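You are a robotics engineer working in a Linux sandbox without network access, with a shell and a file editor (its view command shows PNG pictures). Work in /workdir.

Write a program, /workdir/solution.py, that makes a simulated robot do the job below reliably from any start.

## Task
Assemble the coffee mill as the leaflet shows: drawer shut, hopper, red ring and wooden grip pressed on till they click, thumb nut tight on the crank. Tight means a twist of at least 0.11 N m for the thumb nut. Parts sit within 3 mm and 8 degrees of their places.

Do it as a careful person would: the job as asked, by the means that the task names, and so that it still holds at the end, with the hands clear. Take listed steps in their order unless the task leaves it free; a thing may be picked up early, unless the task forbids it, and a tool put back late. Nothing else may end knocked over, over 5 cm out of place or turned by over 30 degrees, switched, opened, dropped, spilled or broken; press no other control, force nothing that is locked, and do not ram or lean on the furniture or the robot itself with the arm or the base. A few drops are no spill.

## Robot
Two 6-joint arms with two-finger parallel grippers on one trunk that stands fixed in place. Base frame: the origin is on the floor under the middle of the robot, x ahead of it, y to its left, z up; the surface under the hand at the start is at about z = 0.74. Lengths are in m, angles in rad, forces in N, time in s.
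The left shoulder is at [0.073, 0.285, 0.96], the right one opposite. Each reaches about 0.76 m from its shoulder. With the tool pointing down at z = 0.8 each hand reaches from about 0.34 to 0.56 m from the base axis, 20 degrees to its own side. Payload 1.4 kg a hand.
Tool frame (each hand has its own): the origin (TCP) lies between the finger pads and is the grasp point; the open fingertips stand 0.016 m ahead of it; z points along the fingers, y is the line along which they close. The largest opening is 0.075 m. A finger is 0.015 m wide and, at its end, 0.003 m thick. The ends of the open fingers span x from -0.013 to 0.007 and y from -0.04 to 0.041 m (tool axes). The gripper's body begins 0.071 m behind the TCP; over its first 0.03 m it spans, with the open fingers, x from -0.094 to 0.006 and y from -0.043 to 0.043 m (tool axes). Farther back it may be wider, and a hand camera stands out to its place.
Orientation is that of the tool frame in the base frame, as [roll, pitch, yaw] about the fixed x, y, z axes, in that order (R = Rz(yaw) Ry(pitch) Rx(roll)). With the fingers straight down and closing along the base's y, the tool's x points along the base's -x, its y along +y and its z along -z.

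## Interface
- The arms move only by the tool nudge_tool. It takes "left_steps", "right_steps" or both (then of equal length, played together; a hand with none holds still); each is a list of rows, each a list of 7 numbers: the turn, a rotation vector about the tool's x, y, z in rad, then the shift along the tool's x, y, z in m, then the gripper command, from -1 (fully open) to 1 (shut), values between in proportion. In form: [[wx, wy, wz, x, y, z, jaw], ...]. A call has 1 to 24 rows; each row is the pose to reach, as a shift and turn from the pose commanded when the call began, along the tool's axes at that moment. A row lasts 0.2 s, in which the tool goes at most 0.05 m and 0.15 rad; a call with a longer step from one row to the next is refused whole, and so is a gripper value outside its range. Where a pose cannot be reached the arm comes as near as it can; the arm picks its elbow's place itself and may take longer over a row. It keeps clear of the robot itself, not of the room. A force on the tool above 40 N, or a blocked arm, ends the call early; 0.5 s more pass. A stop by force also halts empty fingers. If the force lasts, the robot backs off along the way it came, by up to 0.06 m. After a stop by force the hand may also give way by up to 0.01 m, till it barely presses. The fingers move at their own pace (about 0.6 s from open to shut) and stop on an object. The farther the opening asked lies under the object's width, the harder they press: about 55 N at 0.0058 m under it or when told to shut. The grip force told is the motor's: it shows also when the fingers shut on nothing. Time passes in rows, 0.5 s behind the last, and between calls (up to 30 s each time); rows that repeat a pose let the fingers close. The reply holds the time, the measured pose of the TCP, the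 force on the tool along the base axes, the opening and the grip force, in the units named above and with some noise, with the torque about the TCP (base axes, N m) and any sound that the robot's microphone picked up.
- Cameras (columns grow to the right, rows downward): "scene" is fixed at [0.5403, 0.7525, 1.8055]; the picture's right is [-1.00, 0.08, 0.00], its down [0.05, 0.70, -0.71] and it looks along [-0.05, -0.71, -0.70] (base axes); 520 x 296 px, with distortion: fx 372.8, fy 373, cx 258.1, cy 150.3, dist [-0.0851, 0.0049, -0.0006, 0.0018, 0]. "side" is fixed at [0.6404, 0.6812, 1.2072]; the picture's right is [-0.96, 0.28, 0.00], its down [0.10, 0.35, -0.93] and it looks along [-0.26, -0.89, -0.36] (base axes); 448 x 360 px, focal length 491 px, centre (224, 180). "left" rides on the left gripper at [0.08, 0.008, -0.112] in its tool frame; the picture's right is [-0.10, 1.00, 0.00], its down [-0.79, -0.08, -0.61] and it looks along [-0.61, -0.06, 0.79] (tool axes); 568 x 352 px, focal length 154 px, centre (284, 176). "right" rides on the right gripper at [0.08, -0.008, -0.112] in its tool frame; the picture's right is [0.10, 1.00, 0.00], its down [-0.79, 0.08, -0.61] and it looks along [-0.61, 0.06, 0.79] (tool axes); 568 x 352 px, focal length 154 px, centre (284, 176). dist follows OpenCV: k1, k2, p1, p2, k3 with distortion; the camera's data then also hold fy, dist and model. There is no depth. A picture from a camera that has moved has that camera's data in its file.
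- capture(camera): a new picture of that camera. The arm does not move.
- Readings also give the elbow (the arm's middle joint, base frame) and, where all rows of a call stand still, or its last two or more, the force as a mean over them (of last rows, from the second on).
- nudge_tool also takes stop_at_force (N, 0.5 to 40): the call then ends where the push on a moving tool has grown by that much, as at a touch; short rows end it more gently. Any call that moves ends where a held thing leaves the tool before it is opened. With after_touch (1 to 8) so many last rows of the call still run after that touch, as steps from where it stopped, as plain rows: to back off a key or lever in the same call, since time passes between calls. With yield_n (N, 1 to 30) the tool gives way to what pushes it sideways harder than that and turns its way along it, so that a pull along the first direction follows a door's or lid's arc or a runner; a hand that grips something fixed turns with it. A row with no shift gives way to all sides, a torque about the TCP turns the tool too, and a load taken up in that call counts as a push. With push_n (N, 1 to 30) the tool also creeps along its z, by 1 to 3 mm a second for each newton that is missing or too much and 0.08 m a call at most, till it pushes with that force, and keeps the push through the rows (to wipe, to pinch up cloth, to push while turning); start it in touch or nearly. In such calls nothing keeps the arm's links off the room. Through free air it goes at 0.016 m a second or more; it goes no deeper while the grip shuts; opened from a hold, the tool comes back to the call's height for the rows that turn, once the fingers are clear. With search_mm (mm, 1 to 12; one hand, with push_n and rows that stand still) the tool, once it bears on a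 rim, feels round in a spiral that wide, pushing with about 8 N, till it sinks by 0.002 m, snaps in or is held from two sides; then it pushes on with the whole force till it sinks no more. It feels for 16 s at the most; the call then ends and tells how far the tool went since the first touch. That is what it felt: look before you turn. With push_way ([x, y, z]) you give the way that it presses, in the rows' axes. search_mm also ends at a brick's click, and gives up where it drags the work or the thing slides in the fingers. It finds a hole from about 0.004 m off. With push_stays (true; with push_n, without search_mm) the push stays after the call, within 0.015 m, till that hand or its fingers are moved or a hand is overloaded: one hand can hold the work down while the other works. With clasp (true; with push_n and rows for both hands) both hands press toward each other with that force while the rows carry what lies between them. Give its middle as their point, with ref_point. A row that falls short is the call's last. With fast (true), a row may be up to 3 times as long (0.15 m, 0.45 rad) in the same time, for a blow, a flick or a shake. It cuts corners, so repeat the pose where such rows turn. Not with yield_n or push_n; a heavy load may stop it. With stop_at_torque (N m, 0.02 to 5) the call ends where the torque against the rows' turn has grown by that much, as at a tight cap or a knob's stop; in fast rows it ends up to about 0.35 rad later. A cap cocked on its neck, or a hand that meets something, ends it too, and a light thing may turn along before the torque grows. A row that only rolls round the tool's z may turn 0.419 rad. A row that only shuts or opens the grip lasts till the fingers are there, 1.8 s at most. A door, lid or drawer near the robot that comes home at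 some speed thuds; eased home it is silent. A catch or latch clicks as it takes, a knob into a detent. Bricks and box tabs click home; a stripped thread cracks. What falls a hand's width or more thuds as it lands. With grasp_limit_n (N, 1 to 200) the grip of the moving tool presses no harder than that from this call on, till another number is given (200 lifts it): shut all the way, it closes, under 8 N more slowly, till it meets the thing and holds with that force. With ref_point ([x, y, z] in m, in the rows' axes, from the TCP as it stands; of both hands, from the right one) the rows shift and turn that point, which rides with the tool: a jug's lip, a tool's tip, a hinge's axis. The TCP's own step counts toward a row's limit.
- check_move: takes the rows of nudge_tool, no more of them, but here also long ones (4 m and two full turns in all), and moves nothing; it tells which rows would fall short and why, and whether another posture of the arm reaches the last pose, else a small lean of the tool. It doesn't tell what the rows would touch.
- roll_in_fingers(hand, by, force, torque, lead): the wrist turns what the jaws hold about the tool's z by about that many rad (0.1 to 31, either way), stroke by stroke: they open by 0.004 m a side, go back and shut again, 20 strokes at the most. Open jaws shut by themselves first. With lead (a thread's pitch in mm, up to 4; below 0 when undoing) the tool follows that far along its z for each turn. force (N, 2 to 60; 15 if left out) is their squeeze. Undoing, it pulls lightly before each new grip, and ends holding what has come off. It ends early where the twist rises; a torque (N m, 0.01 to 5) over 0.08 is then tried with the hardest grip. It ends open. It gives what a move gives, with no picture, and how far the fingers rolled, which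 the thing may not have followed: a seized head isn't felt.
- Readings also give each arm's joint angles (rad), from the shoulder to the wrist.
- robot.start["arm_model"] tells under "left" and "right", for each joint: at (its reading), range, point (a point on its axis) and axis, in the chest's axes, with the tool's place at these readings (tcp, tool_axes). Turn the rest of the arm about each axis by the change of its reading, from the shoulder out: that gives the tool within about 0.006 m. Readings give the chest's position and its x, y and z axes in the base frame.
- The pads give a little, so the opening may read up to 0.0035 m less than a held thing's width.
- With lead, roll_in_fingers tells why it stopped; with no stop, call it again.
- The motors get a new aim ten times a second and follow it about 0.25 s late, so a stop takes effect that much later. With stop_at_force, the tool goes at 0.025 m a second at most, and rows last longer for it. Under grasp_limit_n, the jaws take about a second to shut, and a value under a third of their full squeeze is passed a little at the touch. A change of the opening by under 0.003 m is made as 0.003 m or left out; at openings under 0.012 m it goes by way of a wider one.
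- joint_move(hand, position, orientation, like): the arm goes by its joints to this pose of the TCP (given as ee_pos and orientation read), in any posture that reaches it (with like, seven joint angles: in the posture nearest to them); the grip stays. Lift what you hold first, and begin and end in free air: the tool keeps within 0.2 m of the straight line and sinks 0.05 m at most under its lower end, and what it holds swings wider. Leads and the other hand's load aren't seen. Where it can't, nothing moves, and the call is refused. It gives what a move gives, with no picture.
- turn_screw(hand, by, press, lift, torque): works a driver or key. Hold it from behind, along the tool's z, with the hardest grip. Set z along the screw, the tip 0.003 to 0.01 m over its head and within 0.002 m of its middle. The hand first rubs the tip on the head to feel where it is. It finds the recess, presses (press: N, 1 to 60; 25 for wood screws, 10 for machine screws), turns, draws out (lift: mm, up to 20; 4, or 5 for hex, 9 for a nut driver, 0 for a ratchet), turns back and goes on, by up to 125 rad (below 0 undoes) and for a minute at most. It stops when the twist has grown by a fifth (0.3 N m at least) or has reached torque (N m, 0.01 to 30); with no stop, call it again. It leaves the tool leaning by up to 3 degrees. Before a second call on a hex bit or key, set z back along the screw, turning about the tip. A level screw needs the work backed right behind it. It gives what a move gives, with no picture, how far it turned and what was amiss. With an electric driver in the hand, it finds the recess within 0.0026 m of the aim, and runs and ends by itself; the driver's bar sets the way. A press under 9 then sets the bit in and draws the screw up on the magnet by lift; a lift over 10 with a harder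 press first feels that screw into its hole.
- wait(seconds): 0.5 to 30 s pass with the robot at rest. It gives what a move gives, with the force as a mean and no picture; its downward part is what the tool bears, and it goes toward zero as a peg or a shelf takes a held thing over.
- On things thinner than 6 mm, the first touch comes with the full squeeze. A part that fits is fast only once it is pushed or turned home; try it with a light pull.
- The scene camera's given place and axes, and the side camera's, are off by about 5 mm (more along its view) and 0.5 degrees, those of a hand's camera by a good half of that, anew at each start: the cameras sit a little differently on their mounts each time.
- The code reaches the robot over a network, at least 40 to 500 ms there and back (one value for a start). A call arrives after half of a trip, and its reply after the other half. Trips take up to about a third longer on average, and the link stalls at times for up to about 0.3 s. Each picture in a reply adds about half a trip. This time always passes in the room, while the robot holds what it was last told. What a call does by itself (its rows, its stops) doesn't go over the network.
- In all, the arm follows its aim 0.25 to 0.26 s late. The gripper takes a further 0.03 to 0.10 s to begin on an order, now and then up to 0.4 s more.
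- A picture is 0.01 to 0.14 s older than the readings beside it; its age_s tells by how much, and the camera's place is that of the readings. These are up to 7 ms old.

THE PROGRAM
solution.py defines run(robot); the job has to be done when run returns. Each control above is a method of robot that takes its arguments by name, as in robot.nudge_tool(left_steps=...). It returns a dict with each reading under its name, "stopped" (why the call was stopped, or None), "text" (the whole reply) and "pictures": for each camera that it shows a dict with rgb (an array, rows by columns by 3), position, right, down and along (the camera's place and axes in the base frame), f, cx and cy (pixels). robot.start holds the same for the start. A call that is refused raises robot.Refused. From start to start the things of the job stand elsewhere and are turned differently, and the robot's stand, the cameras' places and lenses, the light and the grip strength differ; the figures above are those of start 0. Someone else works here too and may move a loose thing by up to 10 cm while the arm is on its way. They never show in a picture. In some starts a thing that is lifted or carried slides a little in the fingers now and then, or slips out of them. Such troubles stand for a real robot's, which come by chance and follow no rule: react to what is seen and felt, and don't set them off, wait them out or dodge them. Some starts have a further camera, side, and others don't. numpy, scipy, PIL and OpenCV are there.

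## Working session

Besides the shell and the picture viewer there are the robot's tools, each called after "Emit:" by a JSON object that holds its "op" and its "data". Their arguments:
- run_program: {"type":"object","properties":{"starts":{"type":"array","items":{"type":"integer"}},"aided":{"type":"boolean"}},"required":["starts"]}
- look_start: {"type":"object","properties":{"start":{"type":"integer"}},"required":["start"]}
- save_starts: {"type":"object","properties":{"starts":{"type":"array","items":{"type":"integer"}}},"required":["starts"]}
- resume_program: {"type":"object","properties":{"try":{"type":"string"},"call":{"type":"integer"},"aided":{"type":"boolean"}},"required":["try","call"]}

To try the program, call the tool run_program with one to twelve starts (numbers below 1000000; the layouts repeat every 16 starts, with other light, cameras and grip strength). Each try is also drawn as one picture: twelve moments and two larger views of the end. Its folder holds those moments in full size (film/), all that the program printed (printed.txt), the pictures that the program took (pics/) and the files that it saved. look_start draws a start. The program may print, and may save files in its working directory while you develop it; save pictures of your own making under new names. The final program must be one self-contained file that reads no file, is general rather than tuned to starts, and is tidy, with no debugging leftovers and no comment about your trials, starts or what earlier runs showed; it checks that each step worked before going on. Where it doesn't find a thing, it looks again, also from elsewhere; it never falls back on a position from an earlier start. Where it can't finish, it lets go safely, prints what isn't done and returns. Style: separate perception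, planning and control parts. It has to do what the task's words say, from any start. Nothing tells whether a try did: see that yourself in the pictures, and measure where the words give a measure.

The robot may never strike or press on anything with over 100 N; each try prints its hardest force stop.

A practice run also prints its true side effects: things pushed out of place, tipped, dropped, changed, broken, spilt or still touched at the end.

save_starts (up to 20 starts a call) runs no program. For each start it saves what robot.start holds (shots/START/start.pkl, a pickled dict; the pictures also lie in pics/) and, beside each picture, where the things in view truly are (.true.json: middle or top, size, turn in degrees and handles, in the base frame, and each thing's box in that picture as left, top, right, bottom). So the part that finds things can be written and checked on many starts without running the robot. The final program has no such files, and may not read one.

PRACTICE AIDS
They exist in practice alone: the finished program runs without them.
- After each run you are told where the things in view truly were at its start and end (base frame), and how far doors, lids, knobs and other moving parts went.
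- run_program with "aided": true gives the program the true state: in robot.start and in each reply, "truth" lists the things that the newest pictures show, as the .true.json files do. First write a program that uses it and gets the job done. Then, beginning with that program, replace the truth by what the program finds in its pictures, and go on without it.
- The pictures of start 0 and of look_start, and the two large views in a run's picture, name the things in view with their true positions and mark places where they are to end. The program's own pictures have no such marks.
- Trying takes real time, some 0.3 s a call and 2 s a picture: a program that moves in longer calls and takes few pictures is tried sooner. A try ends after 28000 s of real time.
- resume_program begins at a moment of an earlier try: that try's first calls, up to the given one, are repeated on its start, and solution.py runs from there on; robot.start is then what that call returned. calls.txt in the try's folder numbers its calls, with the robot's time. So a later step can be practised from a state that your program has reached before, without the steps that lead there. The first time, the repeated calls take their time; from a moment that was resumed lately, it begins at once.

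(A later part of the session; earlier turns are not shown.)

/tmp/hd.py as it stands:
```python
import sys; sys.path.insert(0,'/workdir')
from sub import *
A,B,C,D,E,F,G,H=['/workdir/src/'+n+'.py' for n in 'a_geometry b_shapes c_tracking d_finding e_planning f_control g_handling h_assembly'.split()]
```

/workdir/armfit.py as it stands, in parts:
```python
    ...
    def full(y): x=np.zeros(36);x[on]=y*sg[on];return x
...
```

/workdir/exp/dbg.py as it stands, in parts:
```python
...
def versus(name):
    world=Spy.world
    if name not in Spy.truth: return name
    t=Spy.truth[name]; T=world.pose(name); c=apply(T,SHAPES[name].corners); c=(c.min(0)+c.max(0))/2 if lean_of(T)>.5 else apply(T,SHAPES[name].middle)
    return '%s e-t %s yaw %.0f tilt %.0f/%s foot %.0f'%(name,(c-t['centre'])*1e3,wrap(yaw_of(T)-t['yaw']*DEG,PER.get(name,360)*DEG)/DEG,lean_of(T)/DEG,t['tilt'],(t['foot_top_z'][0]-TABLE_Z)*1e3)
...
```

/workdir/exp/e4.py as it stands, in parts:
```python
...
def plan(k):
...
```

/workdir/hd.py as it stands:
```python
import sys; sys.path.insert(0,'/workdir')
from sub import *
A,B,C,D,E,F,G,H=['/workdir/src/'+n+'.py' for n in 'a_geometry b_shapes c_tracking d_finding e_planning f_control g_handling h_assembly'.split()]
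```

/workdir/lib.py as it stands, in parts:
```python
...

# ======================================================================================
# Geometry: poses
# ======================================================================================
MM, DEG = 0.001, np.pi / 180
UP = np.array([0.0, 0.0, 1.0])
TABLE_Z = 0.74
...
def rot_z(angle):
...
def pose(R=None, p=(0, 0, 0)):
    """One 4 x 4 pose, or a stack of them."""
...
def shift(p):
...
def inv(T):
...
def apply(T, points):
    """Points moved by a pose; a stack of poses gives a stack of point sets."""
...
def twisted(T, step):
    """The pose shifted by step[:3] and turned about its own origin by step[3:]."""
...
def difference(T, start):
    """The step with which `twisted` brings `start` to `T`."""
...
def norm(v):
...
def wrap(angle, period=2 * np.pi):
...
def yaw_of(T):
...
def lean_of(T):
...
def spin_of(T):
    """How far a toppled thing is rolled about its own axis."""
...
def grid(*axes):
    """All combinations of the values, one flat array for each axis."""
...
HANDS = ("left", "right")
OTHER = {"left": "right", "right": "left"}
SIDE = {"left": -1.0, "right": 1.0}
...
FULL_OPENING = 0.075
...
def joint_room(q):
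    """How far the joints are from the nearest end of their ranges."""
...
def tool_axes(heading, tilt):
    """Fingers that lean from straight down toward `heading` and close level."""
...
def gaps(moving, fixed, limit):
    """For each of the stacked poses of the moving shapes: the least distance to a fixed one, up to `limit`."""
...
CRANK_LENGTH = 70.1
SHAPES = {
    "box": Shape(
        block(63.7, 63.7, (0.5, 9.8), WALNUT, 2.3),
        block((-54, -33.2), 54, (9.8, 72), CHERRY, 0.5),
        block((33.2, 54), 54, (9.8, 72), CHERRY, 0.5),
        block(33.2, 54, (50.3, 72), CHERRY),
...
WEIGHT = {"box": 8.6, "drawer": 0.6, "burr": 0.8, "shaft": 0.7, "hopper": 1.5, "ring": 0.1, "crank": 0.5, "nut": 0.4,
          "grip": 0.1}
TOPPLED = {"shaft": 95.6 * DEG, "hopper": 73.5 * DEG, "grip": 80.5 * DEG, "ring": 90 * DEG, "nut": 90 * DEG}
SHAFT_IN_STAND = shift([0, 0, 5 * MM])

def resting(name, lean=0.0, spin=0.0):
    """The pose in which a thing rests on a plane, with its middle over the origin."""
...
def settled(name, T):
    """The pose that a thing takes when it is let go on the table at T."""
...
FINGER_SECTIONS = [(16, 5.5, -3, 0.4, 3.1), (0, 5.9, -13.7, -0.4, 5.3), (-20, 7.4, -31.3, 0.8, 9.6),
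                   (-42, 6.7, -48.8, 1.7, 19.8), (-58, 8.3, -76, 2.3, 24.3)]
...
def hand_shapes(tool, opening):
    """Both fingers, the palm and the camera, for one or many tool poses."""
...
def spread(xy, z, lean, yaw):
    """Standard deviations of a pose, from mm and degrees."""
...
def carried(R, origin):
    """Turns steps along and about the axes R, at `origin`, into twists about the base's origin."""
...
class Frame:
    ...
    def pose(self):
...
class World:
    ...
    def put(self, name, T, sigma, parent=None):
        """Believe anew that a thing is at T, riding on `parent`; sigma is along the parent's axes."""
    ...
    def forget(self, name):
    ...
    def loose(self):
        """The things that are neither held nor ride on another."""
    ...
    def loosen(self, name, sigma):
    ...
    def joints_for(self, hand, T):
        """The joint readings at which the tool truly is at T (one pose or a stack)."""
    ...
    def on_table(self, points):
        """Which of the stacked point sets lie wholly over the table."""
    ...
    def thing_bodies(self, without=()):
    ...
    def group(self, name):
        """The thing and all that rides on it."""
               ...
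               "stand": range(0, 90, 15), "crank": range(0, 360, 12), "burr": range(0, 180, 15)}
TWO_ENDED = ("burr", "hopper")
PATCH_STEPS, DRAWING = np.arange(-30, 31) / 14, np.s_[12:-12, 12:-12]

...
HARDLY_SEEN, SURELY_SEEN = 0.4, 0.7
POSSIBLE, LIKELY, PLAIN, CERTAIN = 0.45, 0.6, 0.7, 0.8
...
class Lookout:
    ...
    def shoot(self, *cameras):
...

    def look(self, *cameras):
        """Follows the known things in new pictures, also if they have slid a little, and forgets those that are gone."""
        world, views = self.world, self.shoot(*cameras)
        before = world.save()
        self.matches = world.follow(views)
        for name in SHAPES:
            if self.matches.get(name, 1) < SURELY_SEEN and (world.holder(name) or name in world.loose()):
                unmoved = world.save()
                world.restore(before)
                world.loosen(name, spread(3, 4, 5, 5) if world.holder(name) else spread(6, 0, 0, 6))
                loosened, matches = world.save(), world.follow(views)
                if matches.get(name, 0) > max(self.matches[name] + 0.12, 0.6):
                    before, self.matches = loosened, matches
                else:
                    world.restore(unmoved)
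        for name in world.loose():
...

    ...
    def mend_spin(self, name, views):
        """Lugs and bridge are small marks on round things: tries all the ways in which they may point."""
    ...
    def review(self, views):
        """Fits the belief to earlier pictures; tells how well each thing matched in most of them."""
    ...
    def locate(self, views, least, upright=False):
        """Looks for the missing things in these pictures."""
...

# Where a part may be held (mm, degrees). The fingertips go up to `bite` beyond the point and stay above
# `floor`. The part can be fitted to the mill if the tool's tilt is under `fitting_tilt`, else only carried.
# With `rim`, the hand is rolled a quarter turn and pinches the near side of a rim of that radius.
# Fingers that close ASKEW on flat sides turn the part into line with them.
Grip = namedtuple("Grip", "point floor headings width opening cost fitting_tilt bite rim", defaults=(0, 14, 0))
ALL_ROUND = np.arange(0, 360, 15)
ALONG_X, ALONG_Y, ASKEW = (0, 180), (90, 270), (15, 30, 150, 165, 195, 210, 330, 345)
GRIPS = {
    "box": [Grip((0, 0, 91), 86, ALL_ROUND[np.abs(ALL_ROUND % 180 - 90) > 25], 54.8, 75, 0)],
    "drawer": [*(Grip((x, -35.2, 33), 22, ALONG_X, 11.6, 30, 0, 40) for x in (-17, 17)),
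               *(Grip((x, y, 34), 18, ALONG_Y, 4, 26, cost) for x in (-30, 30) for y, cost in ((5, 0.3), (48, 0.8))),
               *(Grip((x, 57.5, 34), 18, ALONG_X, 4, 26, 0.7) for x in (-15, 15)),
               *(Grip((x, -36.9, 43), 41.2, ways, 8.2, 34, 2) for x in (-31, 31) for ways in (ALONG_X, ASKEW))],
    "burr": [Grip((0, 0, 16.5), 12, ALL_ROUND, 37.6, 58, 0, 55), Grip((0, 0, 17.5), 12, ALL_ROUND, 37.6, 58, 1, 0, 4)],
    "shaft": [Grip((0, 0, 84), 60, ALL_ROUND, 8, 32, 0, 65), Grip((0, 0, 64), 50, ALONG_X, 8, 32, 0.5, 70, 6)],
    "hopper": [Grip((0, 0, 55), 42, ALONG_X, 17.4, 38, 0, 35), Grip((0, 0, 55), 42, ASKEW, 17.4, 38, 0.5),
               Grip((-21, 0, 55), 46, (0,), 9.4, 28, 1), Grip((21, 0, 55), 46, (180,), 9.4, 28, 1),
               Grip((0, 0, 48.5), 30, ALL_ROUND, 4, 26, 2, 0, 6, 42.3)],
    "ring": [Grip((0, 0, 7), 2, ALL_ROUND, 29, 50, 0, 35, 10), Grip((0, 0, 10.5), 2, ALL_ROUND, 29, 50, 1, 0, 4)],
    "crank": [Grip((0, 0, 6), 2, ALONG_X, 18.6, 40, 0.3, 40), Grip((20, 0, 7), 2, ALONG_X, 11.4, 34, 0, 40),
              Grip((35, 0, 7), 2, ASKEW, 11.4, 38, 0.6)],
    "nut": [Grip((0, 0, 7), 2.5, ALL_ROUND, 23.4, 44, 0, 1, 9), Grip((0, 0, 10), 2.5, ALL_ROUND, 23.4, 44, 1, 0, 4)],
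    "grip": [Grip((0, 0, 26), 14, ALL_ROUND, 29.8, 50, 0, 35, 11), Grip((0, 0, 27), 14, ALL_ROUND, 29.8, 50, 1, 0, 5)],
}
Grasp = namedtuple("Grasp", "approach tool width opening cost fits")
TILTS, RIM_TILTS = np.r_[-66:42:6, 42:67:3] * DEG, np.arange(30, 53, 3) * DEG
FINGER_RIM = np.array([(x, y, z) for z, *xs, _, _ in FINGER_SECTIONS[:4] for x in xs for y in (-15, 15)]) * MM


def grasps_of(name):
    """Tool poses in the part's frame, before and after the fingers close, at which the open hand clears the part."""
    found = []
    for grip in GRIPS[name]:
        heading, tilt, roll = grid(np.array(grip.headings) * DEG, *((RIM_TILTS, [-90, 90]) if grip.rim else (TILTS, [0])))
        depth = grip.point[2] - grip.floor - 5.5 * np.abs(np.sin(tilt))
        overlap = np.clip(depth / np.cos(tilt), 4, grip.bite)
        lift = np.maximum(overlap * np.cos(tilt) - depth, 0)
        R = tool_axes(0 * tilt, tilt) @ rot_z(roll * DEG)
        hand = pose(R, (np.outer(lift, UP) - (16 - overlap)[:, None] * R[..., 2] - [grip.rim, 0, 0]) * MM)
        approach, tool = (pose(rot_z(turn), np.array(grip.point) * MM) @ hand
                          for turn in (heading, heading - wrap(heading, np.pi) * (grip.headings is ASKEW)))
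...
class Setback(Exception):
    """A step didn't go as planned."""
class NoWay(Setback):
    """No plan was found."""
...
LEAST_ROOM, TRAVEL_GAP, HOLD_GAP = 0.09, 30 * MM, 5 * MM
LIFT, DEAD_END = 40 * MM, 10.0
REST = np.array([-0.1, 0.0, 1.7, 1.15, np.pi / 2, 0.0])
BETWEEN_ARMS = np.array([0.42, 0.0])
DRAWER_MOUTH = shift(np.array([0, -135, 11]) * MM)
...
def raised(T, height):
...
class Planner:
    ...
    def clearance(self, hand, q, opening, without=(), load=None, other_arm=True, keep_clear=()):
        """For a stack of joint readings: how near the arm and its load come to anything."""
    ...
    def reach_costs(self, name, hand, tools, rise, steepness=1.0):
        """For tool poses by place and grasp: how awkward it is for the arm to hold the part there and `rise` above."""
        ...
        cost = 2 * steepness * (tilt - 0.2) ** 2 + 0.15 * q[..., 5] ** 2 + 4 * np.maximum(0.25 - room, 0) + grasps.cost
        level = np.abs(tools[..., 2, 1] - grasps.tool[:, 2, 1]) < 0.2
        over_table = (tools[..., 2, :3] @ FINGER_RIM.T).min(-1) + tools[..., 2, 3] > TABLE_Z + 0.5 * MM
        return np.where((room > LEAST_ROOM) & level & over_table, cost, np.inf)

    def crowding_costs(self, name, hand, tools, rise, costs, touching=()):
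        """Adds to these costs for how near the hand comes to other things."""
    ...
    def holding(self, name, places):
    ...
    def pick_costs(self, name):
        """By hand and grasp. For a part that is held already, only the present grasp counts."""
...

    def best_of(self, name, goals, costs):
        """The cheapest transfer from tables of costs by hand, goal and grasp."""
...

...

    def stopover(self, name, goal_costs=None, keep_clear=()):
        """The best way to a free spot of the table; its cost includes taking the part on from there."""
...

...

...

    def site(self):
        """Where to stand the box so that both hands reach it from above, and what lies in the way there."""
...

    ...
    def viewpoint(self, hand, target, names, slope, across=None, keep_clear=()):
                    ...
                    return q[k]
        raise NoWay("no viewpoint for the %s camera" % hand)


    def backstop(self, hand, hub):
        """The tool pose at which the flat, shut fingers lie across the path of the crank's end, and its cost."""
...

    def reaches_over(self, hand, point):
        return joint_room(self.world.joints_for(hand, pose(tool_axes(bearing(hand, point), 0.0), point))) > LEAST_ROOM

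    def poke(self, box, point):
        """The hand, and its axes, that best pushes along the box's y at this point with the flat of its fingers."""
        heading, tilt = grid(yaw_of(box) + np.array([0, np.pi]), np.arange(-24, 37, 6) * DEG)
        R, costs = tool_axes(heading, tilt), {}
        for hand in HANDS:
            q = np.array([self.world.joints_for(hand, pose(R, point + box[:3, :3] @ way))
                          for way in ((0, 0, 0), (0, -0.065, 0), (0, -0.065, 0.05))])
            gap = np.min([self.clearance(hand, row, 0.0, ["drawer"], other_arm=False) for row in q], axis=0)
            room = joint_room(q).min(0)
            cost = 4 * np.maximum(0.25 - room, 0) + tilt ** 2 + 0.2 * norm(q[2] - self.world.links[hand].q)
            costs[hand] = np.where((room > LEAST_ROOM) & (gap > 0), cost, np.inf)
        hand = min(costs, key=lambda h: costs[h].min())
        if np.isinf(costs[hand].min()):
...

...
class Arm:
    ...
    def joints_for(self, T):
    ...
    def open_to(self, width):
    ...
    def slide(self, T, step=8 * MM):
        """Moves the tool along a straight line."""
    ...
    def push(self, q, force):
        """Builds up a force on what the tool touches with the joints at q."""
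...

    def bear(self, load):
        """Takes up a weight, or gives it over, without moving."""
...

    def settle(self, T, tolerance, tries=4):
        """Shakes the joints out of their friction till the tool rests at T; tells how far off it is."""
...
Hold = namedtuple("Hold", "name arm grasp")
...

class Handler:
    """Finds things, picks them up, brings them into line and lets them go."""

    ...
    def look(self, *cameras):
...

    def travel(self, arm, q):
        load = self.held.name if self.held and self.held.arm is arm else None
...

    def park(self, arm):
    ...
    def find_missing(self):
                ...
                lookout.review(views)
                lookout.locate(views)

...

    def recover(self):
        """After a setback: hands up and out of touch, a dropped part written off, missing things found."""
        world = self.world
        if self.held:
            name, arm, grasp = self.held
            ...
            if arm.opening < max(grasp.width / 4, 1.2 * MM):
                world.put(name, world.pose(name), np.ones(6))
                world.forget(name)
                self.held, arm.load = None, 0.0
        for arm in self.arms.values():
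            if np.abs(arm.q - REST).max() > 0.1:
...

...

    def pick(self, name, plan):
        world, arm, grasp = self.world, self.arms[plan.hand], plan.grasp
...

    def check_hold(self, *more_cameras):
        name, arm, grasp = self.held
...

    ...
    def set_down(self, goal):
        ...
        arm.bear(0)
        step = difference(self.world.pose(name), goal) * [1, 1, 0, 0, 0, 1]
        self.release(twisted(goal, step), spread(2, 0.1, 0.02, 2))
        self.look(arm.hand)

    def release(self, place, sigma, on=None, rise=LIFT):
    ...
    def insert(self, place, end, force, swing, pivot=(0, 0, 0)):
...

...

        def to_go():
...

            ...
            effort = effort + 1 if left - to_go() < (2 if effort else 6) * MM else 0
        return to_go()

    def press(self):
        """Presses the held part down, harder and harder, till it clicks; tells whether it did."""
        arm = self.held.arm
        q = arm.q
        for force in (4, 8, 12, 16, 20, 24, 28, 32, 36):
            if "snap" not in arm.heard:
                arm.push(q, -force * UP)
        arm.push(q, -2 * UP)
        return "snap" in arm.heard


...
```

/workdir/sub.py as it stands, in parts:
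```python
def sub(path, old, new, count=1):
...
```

View /workdir/v/a.png

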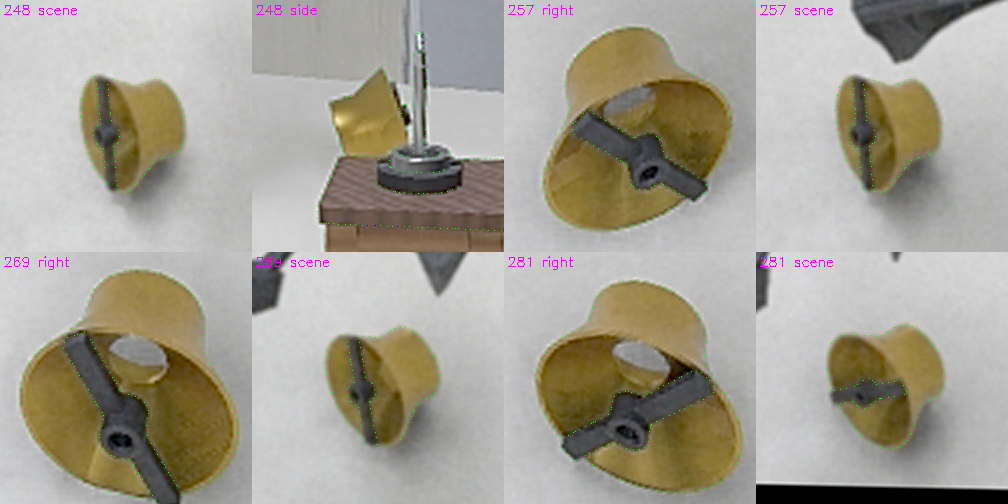

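```bash
cd /workdir && sed -i 's/c=apply(T,SHAPES\[name\].corners); c=(c.min(0)+c.max(0))\/2 if lean_of(T)>.5 else apply(T,SHAPES\[name\].middle)/c=apply(T,SHAPES[name].middle)/' exp/dbg.py lg2.py && cat > /tmp/e3.py <<'E_'
from hd import *
between(E,'# Where a part may be held','# ======================================================================================\n# Planning: transfers','''# Where a part may be held (mm, degrees). The fingertips go up to `bite` beyond the point and stay above
# `floor`. The part can be fitted to the mill if the tool's tilt is under `fitting_tilt`, else only carried.
# With `rim`, the hand is rolled a quarter turn and pinches the near side of a rim of that radius.
# Fingers that close ASKEW on flat sides turn the part into line with them. SIDEWAYS tilts are for toppled parts.
TILTS, SIDEWAYS = np.r_[-66:42:6, 42:67:3], np.r_[-140:-66:6, 72:147:6]
Grip = namedtuple("Grip", "point floor headings width opening cost fitting_tilt bite tilts rim", defaults=(0, 14, TILTS, 0))
ALL_ROUND = np.arange(0, 360, 15)
ALONG_X, ALONG_Y, ASKEW = (0, 180), (90, 270), (15, 30, 150, 165, 195, 210, 330, 345)
NEAR_X, NEAR_Y = (ALL_ROUND[np.abs(wrap(ALL_ROUND - way, 180)) < 65] for way in (0, 90))
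GRIPS = {
    "box": [Grip((0, 0, 91), 86, NEAR_X, 54.8, 75, 0)],
    "drawer": [*(Grip((x, -35.2, 33), 22, ALONG_X, 11.6, 30, 0, 40) for x in (-17, 17)),
               *(Grip((x, y, 34), 18, ALONG_Y, 4, 26, cost) for x in (-30, 30) for y, cost in ((5, 0.3), (48, 0.8))),
               *(Grip((x, 57.5, 34), 18, ALONG_X, 4, 26, 0.7) for x in (-15, 15)),
               *(Grip((x, -36.9, 43), 41.2, ways, 8.2, 34, 2) for x in (-31, 31) for ways in (ALONG_X, ASKEW))],
    "burr": [Grip((0, 0, 16.5), 12, NEAR_X, 37.6, 58, 0, 55), Grip((0, 0, 17.5), 12, ALL_ROUND, 37.6, 58, 1, 0, 4),
             Grip((0, 0, 11), 0, ALONG_X, 37.6, 58, 2, 0, 4, SIDEWAYS)],
    "shaft": [Grip((0, 0, 84), 60, ALL_ROUND, 8, 32, 0, 65),
              Grip((0, 0, 58), -99, (0,), 8, 24, 0.5, 70, 4.5, np.r_[TILTS, SIDEWAYS]),
              Grip((0, 0, 58), -99, (-10, 10), 8, 20, 1.5, 0, 4, np.r_[TILTS, SIDEWAYS])],
    "hopper": [Grip((0, 0, 55), 42, ALONG_X, 17.4, 38, 0, 35), Grip((0, 0, 55), 42, ASKEW, 17.4, 38, 0.5),
               Grip((-21, 0, 55), 46, (0,), 9.4, 28, 1), Grip((21, 0, 55), 46, (180,), 9.4, 28, 1),
               Grip((0, 0, 48.5), 30, NEAR_Y, 4, 26, 2, 0, 11, np.arange(30, 53, 3), 42.3)],
    "ring": [Grip((0, 0, 7), 2, ALL_ROUND, 29, 50, 0, 35, 10), Grip((0, 0, 10), 2, ALL_ROUND, 29, 50, 1, 0, 4),
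             Grip((0, 0, 7), -99, (-15, 0, 15), 29, 44, 1.5, 0, 4, SIDEWAYS)],
    "crank": [Grip((0, 0, 6), 2, ALONG_X, 18.6, 40, 0.3, 40), Grip((20, 0, 7), 2, ALONG_X, 11.4, 34, 0, 40),
              Grip((35, 0, 7), 2, ASKEW, 11.4, 38, 0.6)],
    "nut": [Grip((0, 0, 7), 2.5, ALL_ROUND, 23.4, 44, 0, 1, 9), Grip((0, 0, 9), 2.5, ALL_ROUND, 23.4, 44, 1, 0, 4),
            Grip((0, 0, 7), -99, (-15, 0, 15), 23.4, 38, 1.5, 0, 4, SIDEWAYS)],
    "grip": [Grip((0, 0, 26), 14, ALL_ROUND, 29.8, 50, 0, 35, 11), Grip((0, 0, 26), 14, ALL_ROUND, 29.8, 50, 1, 0, 5),
             Grip((0, 0, 26), -99, (-15, 0, 15), 29.8, 44, 1.5, 0, 5, SIDEWAYS)],
}
Grasp = namedtuple("Grasp", "approach tool width opening cost fits")

# The outermost corners of one half of the shut hand, and the part of the opening by which each moves out.
HAND_CORNERS = np.array([*((x * MM, y * MM, z * MM, 0.5) for z, *xs, _, y in FINGER_SECTIONS[::4] for x in xs),
                         (-0.1, 0.05, -0.062, 0), (0.006, 0.05, -0.062, 0), (0.113, 0.025, -0.11, 0)])


def grasps_of(name):
    """Tool poses in the part's frame, before and after the fingers close, at which the open hand clears the part."""
    found = []
    for grip in GRIPS[name]:
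        heading, tilt, roll = np.multiply(grid(grip.headings, grip.tilts, [-90, 90] if grip.rim else [0]), DEG)
        depth = grip.point[2] - grip.floor - 5.5 * np.abs(np.sin(tilt))
        overlap = np.clip(depth / np.maximum(np.cos(tilt), 0.1), 4, grip.bite)
        lift = np.maximum(overlap * np.cos(tilt) - depth, 0)
        R = tool_axes(0 * tilt, tilt) @ rot_z(roll)
        hand = pose(R, (np.outer(lift, UP) - (16 - overlap)[:, None] * R[..., 2] - [grip.rim, 0, 0]) * MM)
        approach, tool = (pose(rot_z(turn), np.array(grip.point) * MM) @ hand
                          for turn in (heading, heading - wrap(heading, np.pi) * (grip.headings is ASKEW)))
        cost = grip.cost + 20 * (tilt - tilt.min()) ** 2 * (grip.rim > 0)
        found.append([approach, tool, *np.outer([grip.width * MM, grip.opening * MM], np.ones(len(R))), cost,
                      np.abs(tilt) < grip.fitting_tilt * DEG])
    grasps = Grasp(*map(np.concatenate, zip(*found)))
    clear = gaps(hand_shapes(grasps.approach, grasps.opening), [(SHAPES[name], np.eye(4))], 3 * MM) > 1.4 * MM
    return Grasp(*(a[clear] for a in grasps))


''')
sub(E,'''LIFT, DEAD_END = 40 * MM, 10.0''','''LIFT, RIGHTING_TURN, DEAD_END = 40 * MM, 68 * DEG, 10.0''')
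sub(E,'''        level = np.abs(tools[..., 2, 1] - grasps.tool[:, 2, 1]) < 0.2
        over_table = (tools[..., 2, :3] @ FINGER_RIM.T).min(-1) + tools[..., 2, 3] > TABLE_Z + 0.5 * MM
        return np.where((room > LEAST_ROOM) & level & over_table, cost, np.inf)
''','''        along_x, along_y, along_z, height = np.moveaxis(tools[..., 2, :], -1, 0)
        slopes = np.stack([along_x, -np.abs(along_y), along_z, -np.abs(along_y) * grasps.opening], -1)
        over_table = height + (slopes @ HAND_CORNERS.T).min(-1) > TABLE_Z + 0.7 * MM
        return np.where((room > LEAST_ROOM) & over_table, cost, np.inf)
''')
sub(E,'''    def best_of(self, name, goals, costs):''','''    def discourage(self, name, grasp):
        """Makes a grasp that has failed, and its neighbours, dearer."""
        grasps = self.grasps[name]
        grasps.cost[np.abs((grasps.approach - grasp.approach) * [1, 1, 1, 30]).max((1, 2)) < 0.15] += 1

    def best_of(self, name, goals, costs):''')
between(E,'    def stopover(','    def site(','''    def free_spots(self, name, rest, keep_clear):
        """Places on the table with room for the part in this resting pose, and their costs."""
        world, shape = self.world, SHAPES[name]
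        x, y, yaw = grid(np.arange(0.24, 0.56, 0.03), np.arange(-0.54, 0.55, 0.03), ALL_ROUND[::2] * DEG)
        spots = pose(rot_z(yaw), np.c_[x, y, np.full(len(x), TABLE_Z)])[self.random.permutation(len(x))[:1200]]
        rolls = lean_of(rest) > 0.1
        spots = spots[world.on_table(apply(spots @ rest, shape.corners * (2.5 if rolls else 1)))]
        gap = gaps([(shape, spots @ rest)], [*world.thing_bodies([name]), *keep_clear], 60 * MM)
        spots, gap = spots[gap > 30 * MM][:160], gap[gap > 30 * MM][:160]
        if not len(spots):
            raise NoWay("no free spot for the " + name)
        return spots, 20 * (60 * MM - gap) + 1.5 * norm(spots[:, :3, 3] - world.pose(name)[:3, 3])

    def by_way_of(self, name, drops, rests, extra, onward):
        """The best transfer to one of the `drops`; its cost includes taking the part on from where it then rests."""
        pick, some = self.pick_costs(name), np.arange(len(drops))
        for closely in (False, True):
            leave, take = {}, {}
            for hand, (costs, places) in itertools.product(HANDS, ((leave, drops), (take, rests))):
                tools = self.holding(name, places[some])
                costs[hand] = self.reach_costs(name, hand, tools, LIFT, 0.5) + (pick if costs is leave else onward)[hand]
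                if closely:
                    costs[hand] = self.crowding_costs(name, hand, tools, LIFT, costs[hand])
            later = np.min([take[hand].min(1) for hand in HANDS], axis=0)
            later = np.minimum(later, DEAD_END + 10 * norm(rests[some, :2, 3] - BETWEEN_ARMS)) + extra[some]
            totals = {hand: leave[hand] + later[:, None] for hand in HANDS}
            if not closely:
                some = np.min([cost.min(1) for cost in totals.values()], axis=0).argsort()[:12]
        return self.best_of(name, drops[some], totals)

    def stopover(self, name, goal_costs=None, keep_clear=()):
        """The best way to a free spot of the table. A toppled part is set on its edge, from where it tips upright."""
        lean, spin = lean_of(self.world.pose(name)), spin_of(self.world.pose(name))
        onward, plans = {hand: goal_costs[hand].min(0) if goal_costs else 0 for hand in HANDS}, []
        if name != "shaft":
            spots, extra = self.free_spots(name, resting(name), keep_clear)
            drops = spots @ resting(name, max(lean - RIGHTING_TURN, 0), spin)
            plans.append(self.by_way_of(name, drops, spots @ resting(name, 0, spin), extra, onward))
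            onward = {hand: 5 + self.reach_costs(name, hand, self.holding(name, drops[:60]), LIFT, 0.5).min(0)
                      for hand in HANDS if lean > np.pi / 4}
        if onward:
            lying = resting(name, TOPPLED[name], spin)
            spots, extra = self.free_spots(name, lying, keep_clear)
            plans.append(self.by_way_of(name, spots @ lying, spots @ lying, extra + len(plans), onward))
        return min(plans, key=lambda plan: plan.cost)

''')
sub(E,'''        raise NoWay("no viewpoint for the %s camera" % hand)


''','''        raise NoWay("no viewpoint for the %s camera" % hand)

''')
between(E,'    def backstop(','    def reaches_over(','''    def ease(self, hand, tools, opening, touching, other_arm=False):
        """For stacks of tool poses that the hand goes through in turn: the cost of their tightness."""
        q = self.world.joints_for(hand, np.array(tools))
        room, gap = joint_room(q).min(0), np.zeros(q.shape[1])
        if (room > LEAST_ROOM).any():
            gap[room > LEAST_ROOM] = np.min([self.clearance(hand, row[room > LEAST_ROOM], opening, touching, other_arm=other_arm)
                                             for row in q], axis=0)
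        return np.where(gap > HOLD_GAP, 10 * np.maximum(0.16 - room, 0) + 100 * np.maximum(12 * MM - gap, 0), np.inf)

    def backstop(self, hand, hub):
        """The tool pose at which the flat, shut fingers lie across the path of the crank's end, or None."""
        direction, tilt = grid(-SIDE[hand] * np.arange(0, 121, 15) * DEG, np.arange(62, 79, 4) * DEG)
        R = tool_axes(direction + np.pi - SIDE[hand] * 20 * DEG, tilt) @ rot_z(SIDE[hand] * np.pi / 2)
        tools = pose(R, hub + CRANK_LENGTH * MM * rot_z(direction)[..., 0]) @ shift([0, 0, 4 * MM])
        cost = self.ease(hand, [tools, raised(tools, LIFT)], 4 * MM, ["nut"]) - 0.1 * tilt
        return tools[cost.argmin()] if np.isfinite(cost.min()) else None

    def pinch(self, middle):
        """The hand, and its tool pose, whose flat fingers close on the wooden grip from above and the crank from below."""
        inward = np.arctan2(*(self.world.pose("crank")[:3, 3] - middle)[1::-1])
        aside, tilt, roll = np.multiply(grid(np.arange(-75, 76, 15), np.arange(62, 81, 3), [-90, 90]), DEG)
        tools = pose(tool_axes(inward + aside, tilt) @ rot_z(roll), middle) @ shift([4 * MM, 0, -MM])
        costs = {hand: self.ease(hand, [tools, tools @ BACK_OFF], FULL_OPENING, ["grip", "crank"])
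                 + 10 * (tilt - 76 * DEG) ** 2 + 0.3 * aside ** 2 for hand in HANDS}
        hand = min(HANDS, key=lambda h: costs[h].min())
        if np.isinf(costs[hand].min()):
            raise NoWay("the crank's end is out of reach")
        return hand, tools[costs[hand].argmin()]

    def ring_hold(self, hand):
        """A tool pose that holds the red ring astride the crank, leaning away from the other hand."""
        aside, tilt = np.multiply(grid(np.arange(-26, 1, 4), np.arange(18, 40, 3)), DEG)
        middle, heading = apply(self.world.pose("ring"), [0, 0, 8 * MM]), yaw_of(self.world.pose("crank")) + aside
        start, end = (pose(tool_axes(heading + turn, tilt), middle) @ shift([0, 0, -10 * MM]) for turn in (0, 30 * DEG))
        cost = self.ease(hand, [start, end, raised(start, LIFT)], 46 * MM, ["ring", "nut", "crank", "hopper"], True)
        if np.isinf(cost.min()):
            raise NoWay("the red ring is out of reach")
        return start[(cost + (aside + 10 * DEG) ** 2 + (tilt - 24 * DEG) ** 2).argmin()]

''')
sub(E,'''BETWEEN_ARMS = ''','''BACK_OFF = shift([0, 0, -40 * MM])
BETWEEN_ARMS = ''')
between(E,'    def poke(',None,'''    def poke(self, box, point):
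        """The hand, and its axes, that best pushes along the box's y at this point with the flat of its fingers."""
        heading, tilt = grid(yaw_of(box) + np.array([0, np.pi]), np.arange(-24, 37, 6) * DEG)
        R = tool_axes(heading, tilt)
        tools = [pose(R, point + box[:3, :3] @ way) for way in ((0, -HOLD_GAP, 0), (0, -0.065, 0), (0, -0.065, 0.05))]
        costs = {hand: self.ease(hand, tools, 0.0, ["drawer"]) + tilt ** 2
                 + 0.2 * norm(self.world.joints_for(hand, tools[2]) - self.world.links[hand].q) for hand in HANDS}
        hand = min(HANDS, key=lambda h: costs[h].min())
        if np.isinf(costs[hand].min()):
            raise NoWay("the drawer's knob is out of reach")
        return hand, R[costs[hand].argmin()]
''')
sub(B,'"ring": 90 * DEG, "nut": 90 * DEG}','"ring": 90 * DEG, "nut": 90 * DEG,\n           "burr": 90 * DEG}')

# handling
between(G,'    def look(','    def travel(','''    def look(self, *cameras):
        """Follows the things. If one seems gone, looks again with all cameras, and goes on only if it is still there."""
        world, lookout = self.world, self.lookout
        places = {name: world.pose(name) for name in world.loose() if name in world.known}
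        views = lookout.look(*cameras)
        if doubted := [name for name in places if name not in world.known]:
            more = views + lookout.shoot(*(name for name in world.cameras if name not in cameras))
            lookout.review(more)
            lookout.locate(more, PLAIN)
            for name in doubted:
                if name not in world.known or is_displaced(name, world.pose(name), places[name]):
                    raise Setback("the %s isn't where it was" % name)
        return views

''')
sub(G,'''class Handler:''','''def is_displaced(name, T, before):
    step = difference(T, before)
    spun = 0 if name in ROUND else norm(step[3:])
    return norm(step[:3]) > 12 * MM or max(spun, norm(T[:3, 2] - before[:3, 2])) > 15 * DEG


class Handler:''')
sub(B,'SHAFT_IN_STAND =','ROUND, TWO_ENDED = ("shaft", "ring", "nut", "grip"), ("burr", "hopper")\nSHAFT_IN_STAND =')
sub(D,'TWO_ENDED = ("burr", "hopper")\n','')
sub(G,'''                lookout.locate(views)''','''                lookout.locate(views, LIKELY if source == self.survey else PLAIN)''')
between(G,'    def pick(','    def check_hold(','''    def reach_for(self, name, arm, grasp):
        """Brings the open fingers round the part, looking on the way."""
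        world, place = self.world, self.world.pose(name)
        arm.open_to(grasp.opening)
        self.travel(arm, arm.joints_for(raised(place @ grasp.approach, LIFT)))
        for height, tolerance, tries in ((LIFT, 2 * MM, 1), (0, MM, 4)):
            world.loosen(name, spread(1, 0, 0, 0.5))
            views = self.look(arm.hand)
            self.lookout.mend_spin(name, views if height else [])
            if self.lookout.matches.get(name, 1) < HARDLY_SEEN:
                self.write_off(name)
            if name not in world.known or is_displaced(name, world.pose(name), place):
                raise Setback("the %s isn't as it was" % name)
            arm.settle(raised(world.pose(name) @ grasp.approach, height), tolerance, tries)
            if height:
                arm.slide(raised(world.pose(name) @ grasp.approach, 3 * MM))

    def pick(self, name, plan):
        world, arm, grasp = self.world, self.arms[plan.hand], plan.grasp
        self.park(self.arms[OTHER[arm.hand]])
        if self.held:
            return
        self.reach_for(name, arm, grasp)
        arm.open_to(0)
        if not max(grasp.width - 4.5 * MM, 0.8 * MM) < arm.opening < grasp.width + 5 * MM:
            world.loosen(name, spread(4, 0, 0, 8))
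            self.planner.discourage(name, grasp)
            raise Setback("the fingers didn't get the %s" % name)
        world.put(name, world.pose(name) @ grasp.approach @ inv(grasp.tool), spread(1.3, 1, 1, 3), world.tools[arm.hand])
        self.held, top = Hold(name, arm, grasp), raised(arm.tool, LIFT)
        arm.bear(sum(WEIGHT[part] for part in world.group(name)))
        arm.slide(top)
        arm.settle(top, 3 * MM, 2)
        self.check_hold()

''')
sub(G,'''                world.put(name, world.pose(name), np.ones(6))
                world.forget(name)
                self.held, arm.load = None, 0.0
''','''                self.write_off(name)
                self.held, arm.load = None, 0.0
''')
sub(G,'''    def recover(self):
        """After a setback: hands up and out of touch, a dropped part written off, missing things found."""
        world = self.world
''','''    def write_off(self, name):
        """The thing is loose from now on, and has to be found anew."""
        self.world.put(name, self.world.pose(name), np.ones(6))
        self.world.forget(name)

    def recover(self):
        """After a setback: a dropped part written off, the hands up and out of touch."""
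''')
sub(G,'''        step = difference(self.world.pose(name), goal) * [1, 1, 0, 0, 0, 1]
        self.release(twisted(goal, step), spread(2, 0.1, 0.02, 2))
''','''        self.release(settled(name, self.world.pose(name)), spread(2 + 3 * (lean_of(goal) > 0), 0.1, 0.02, 2))
''')
sub(G,'''    def press(self):
        """Presses the held part down, harder and harder, till it clicks; tells whether it did."""
        arm = self.held.arm
        q = arm.q
        for force in (4, 8, 12, 16, 20, 24, 28, 32, 36):
            if "snap" not in arm.heard:
                arm.push(q, -force * UP)
        arm.push(q, -2 * UP)
        return "snap" in arm.heard
''','')
sub(G,'''        return to_go()

''','''        return to_go()
''')
sub(F,'''    def bear(self, load):''','''    def press_home(self):
        """Presses down, harder and harder, till it clicks; tells whether it did."""
        q, height = self.q, self.tool[2, 3]
        for force in range(4, 37, 4):
            if "snap" not in self.heard and self.tool[2, 3] > height - 9 * MM:
                self.push(q, -force * UP)
        self.push(q, -2 * UP)
        return "snap" in self.heard

    def bear(self, load):''')
E_
python /tmp/e3.py
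```

```text
(no output)
```

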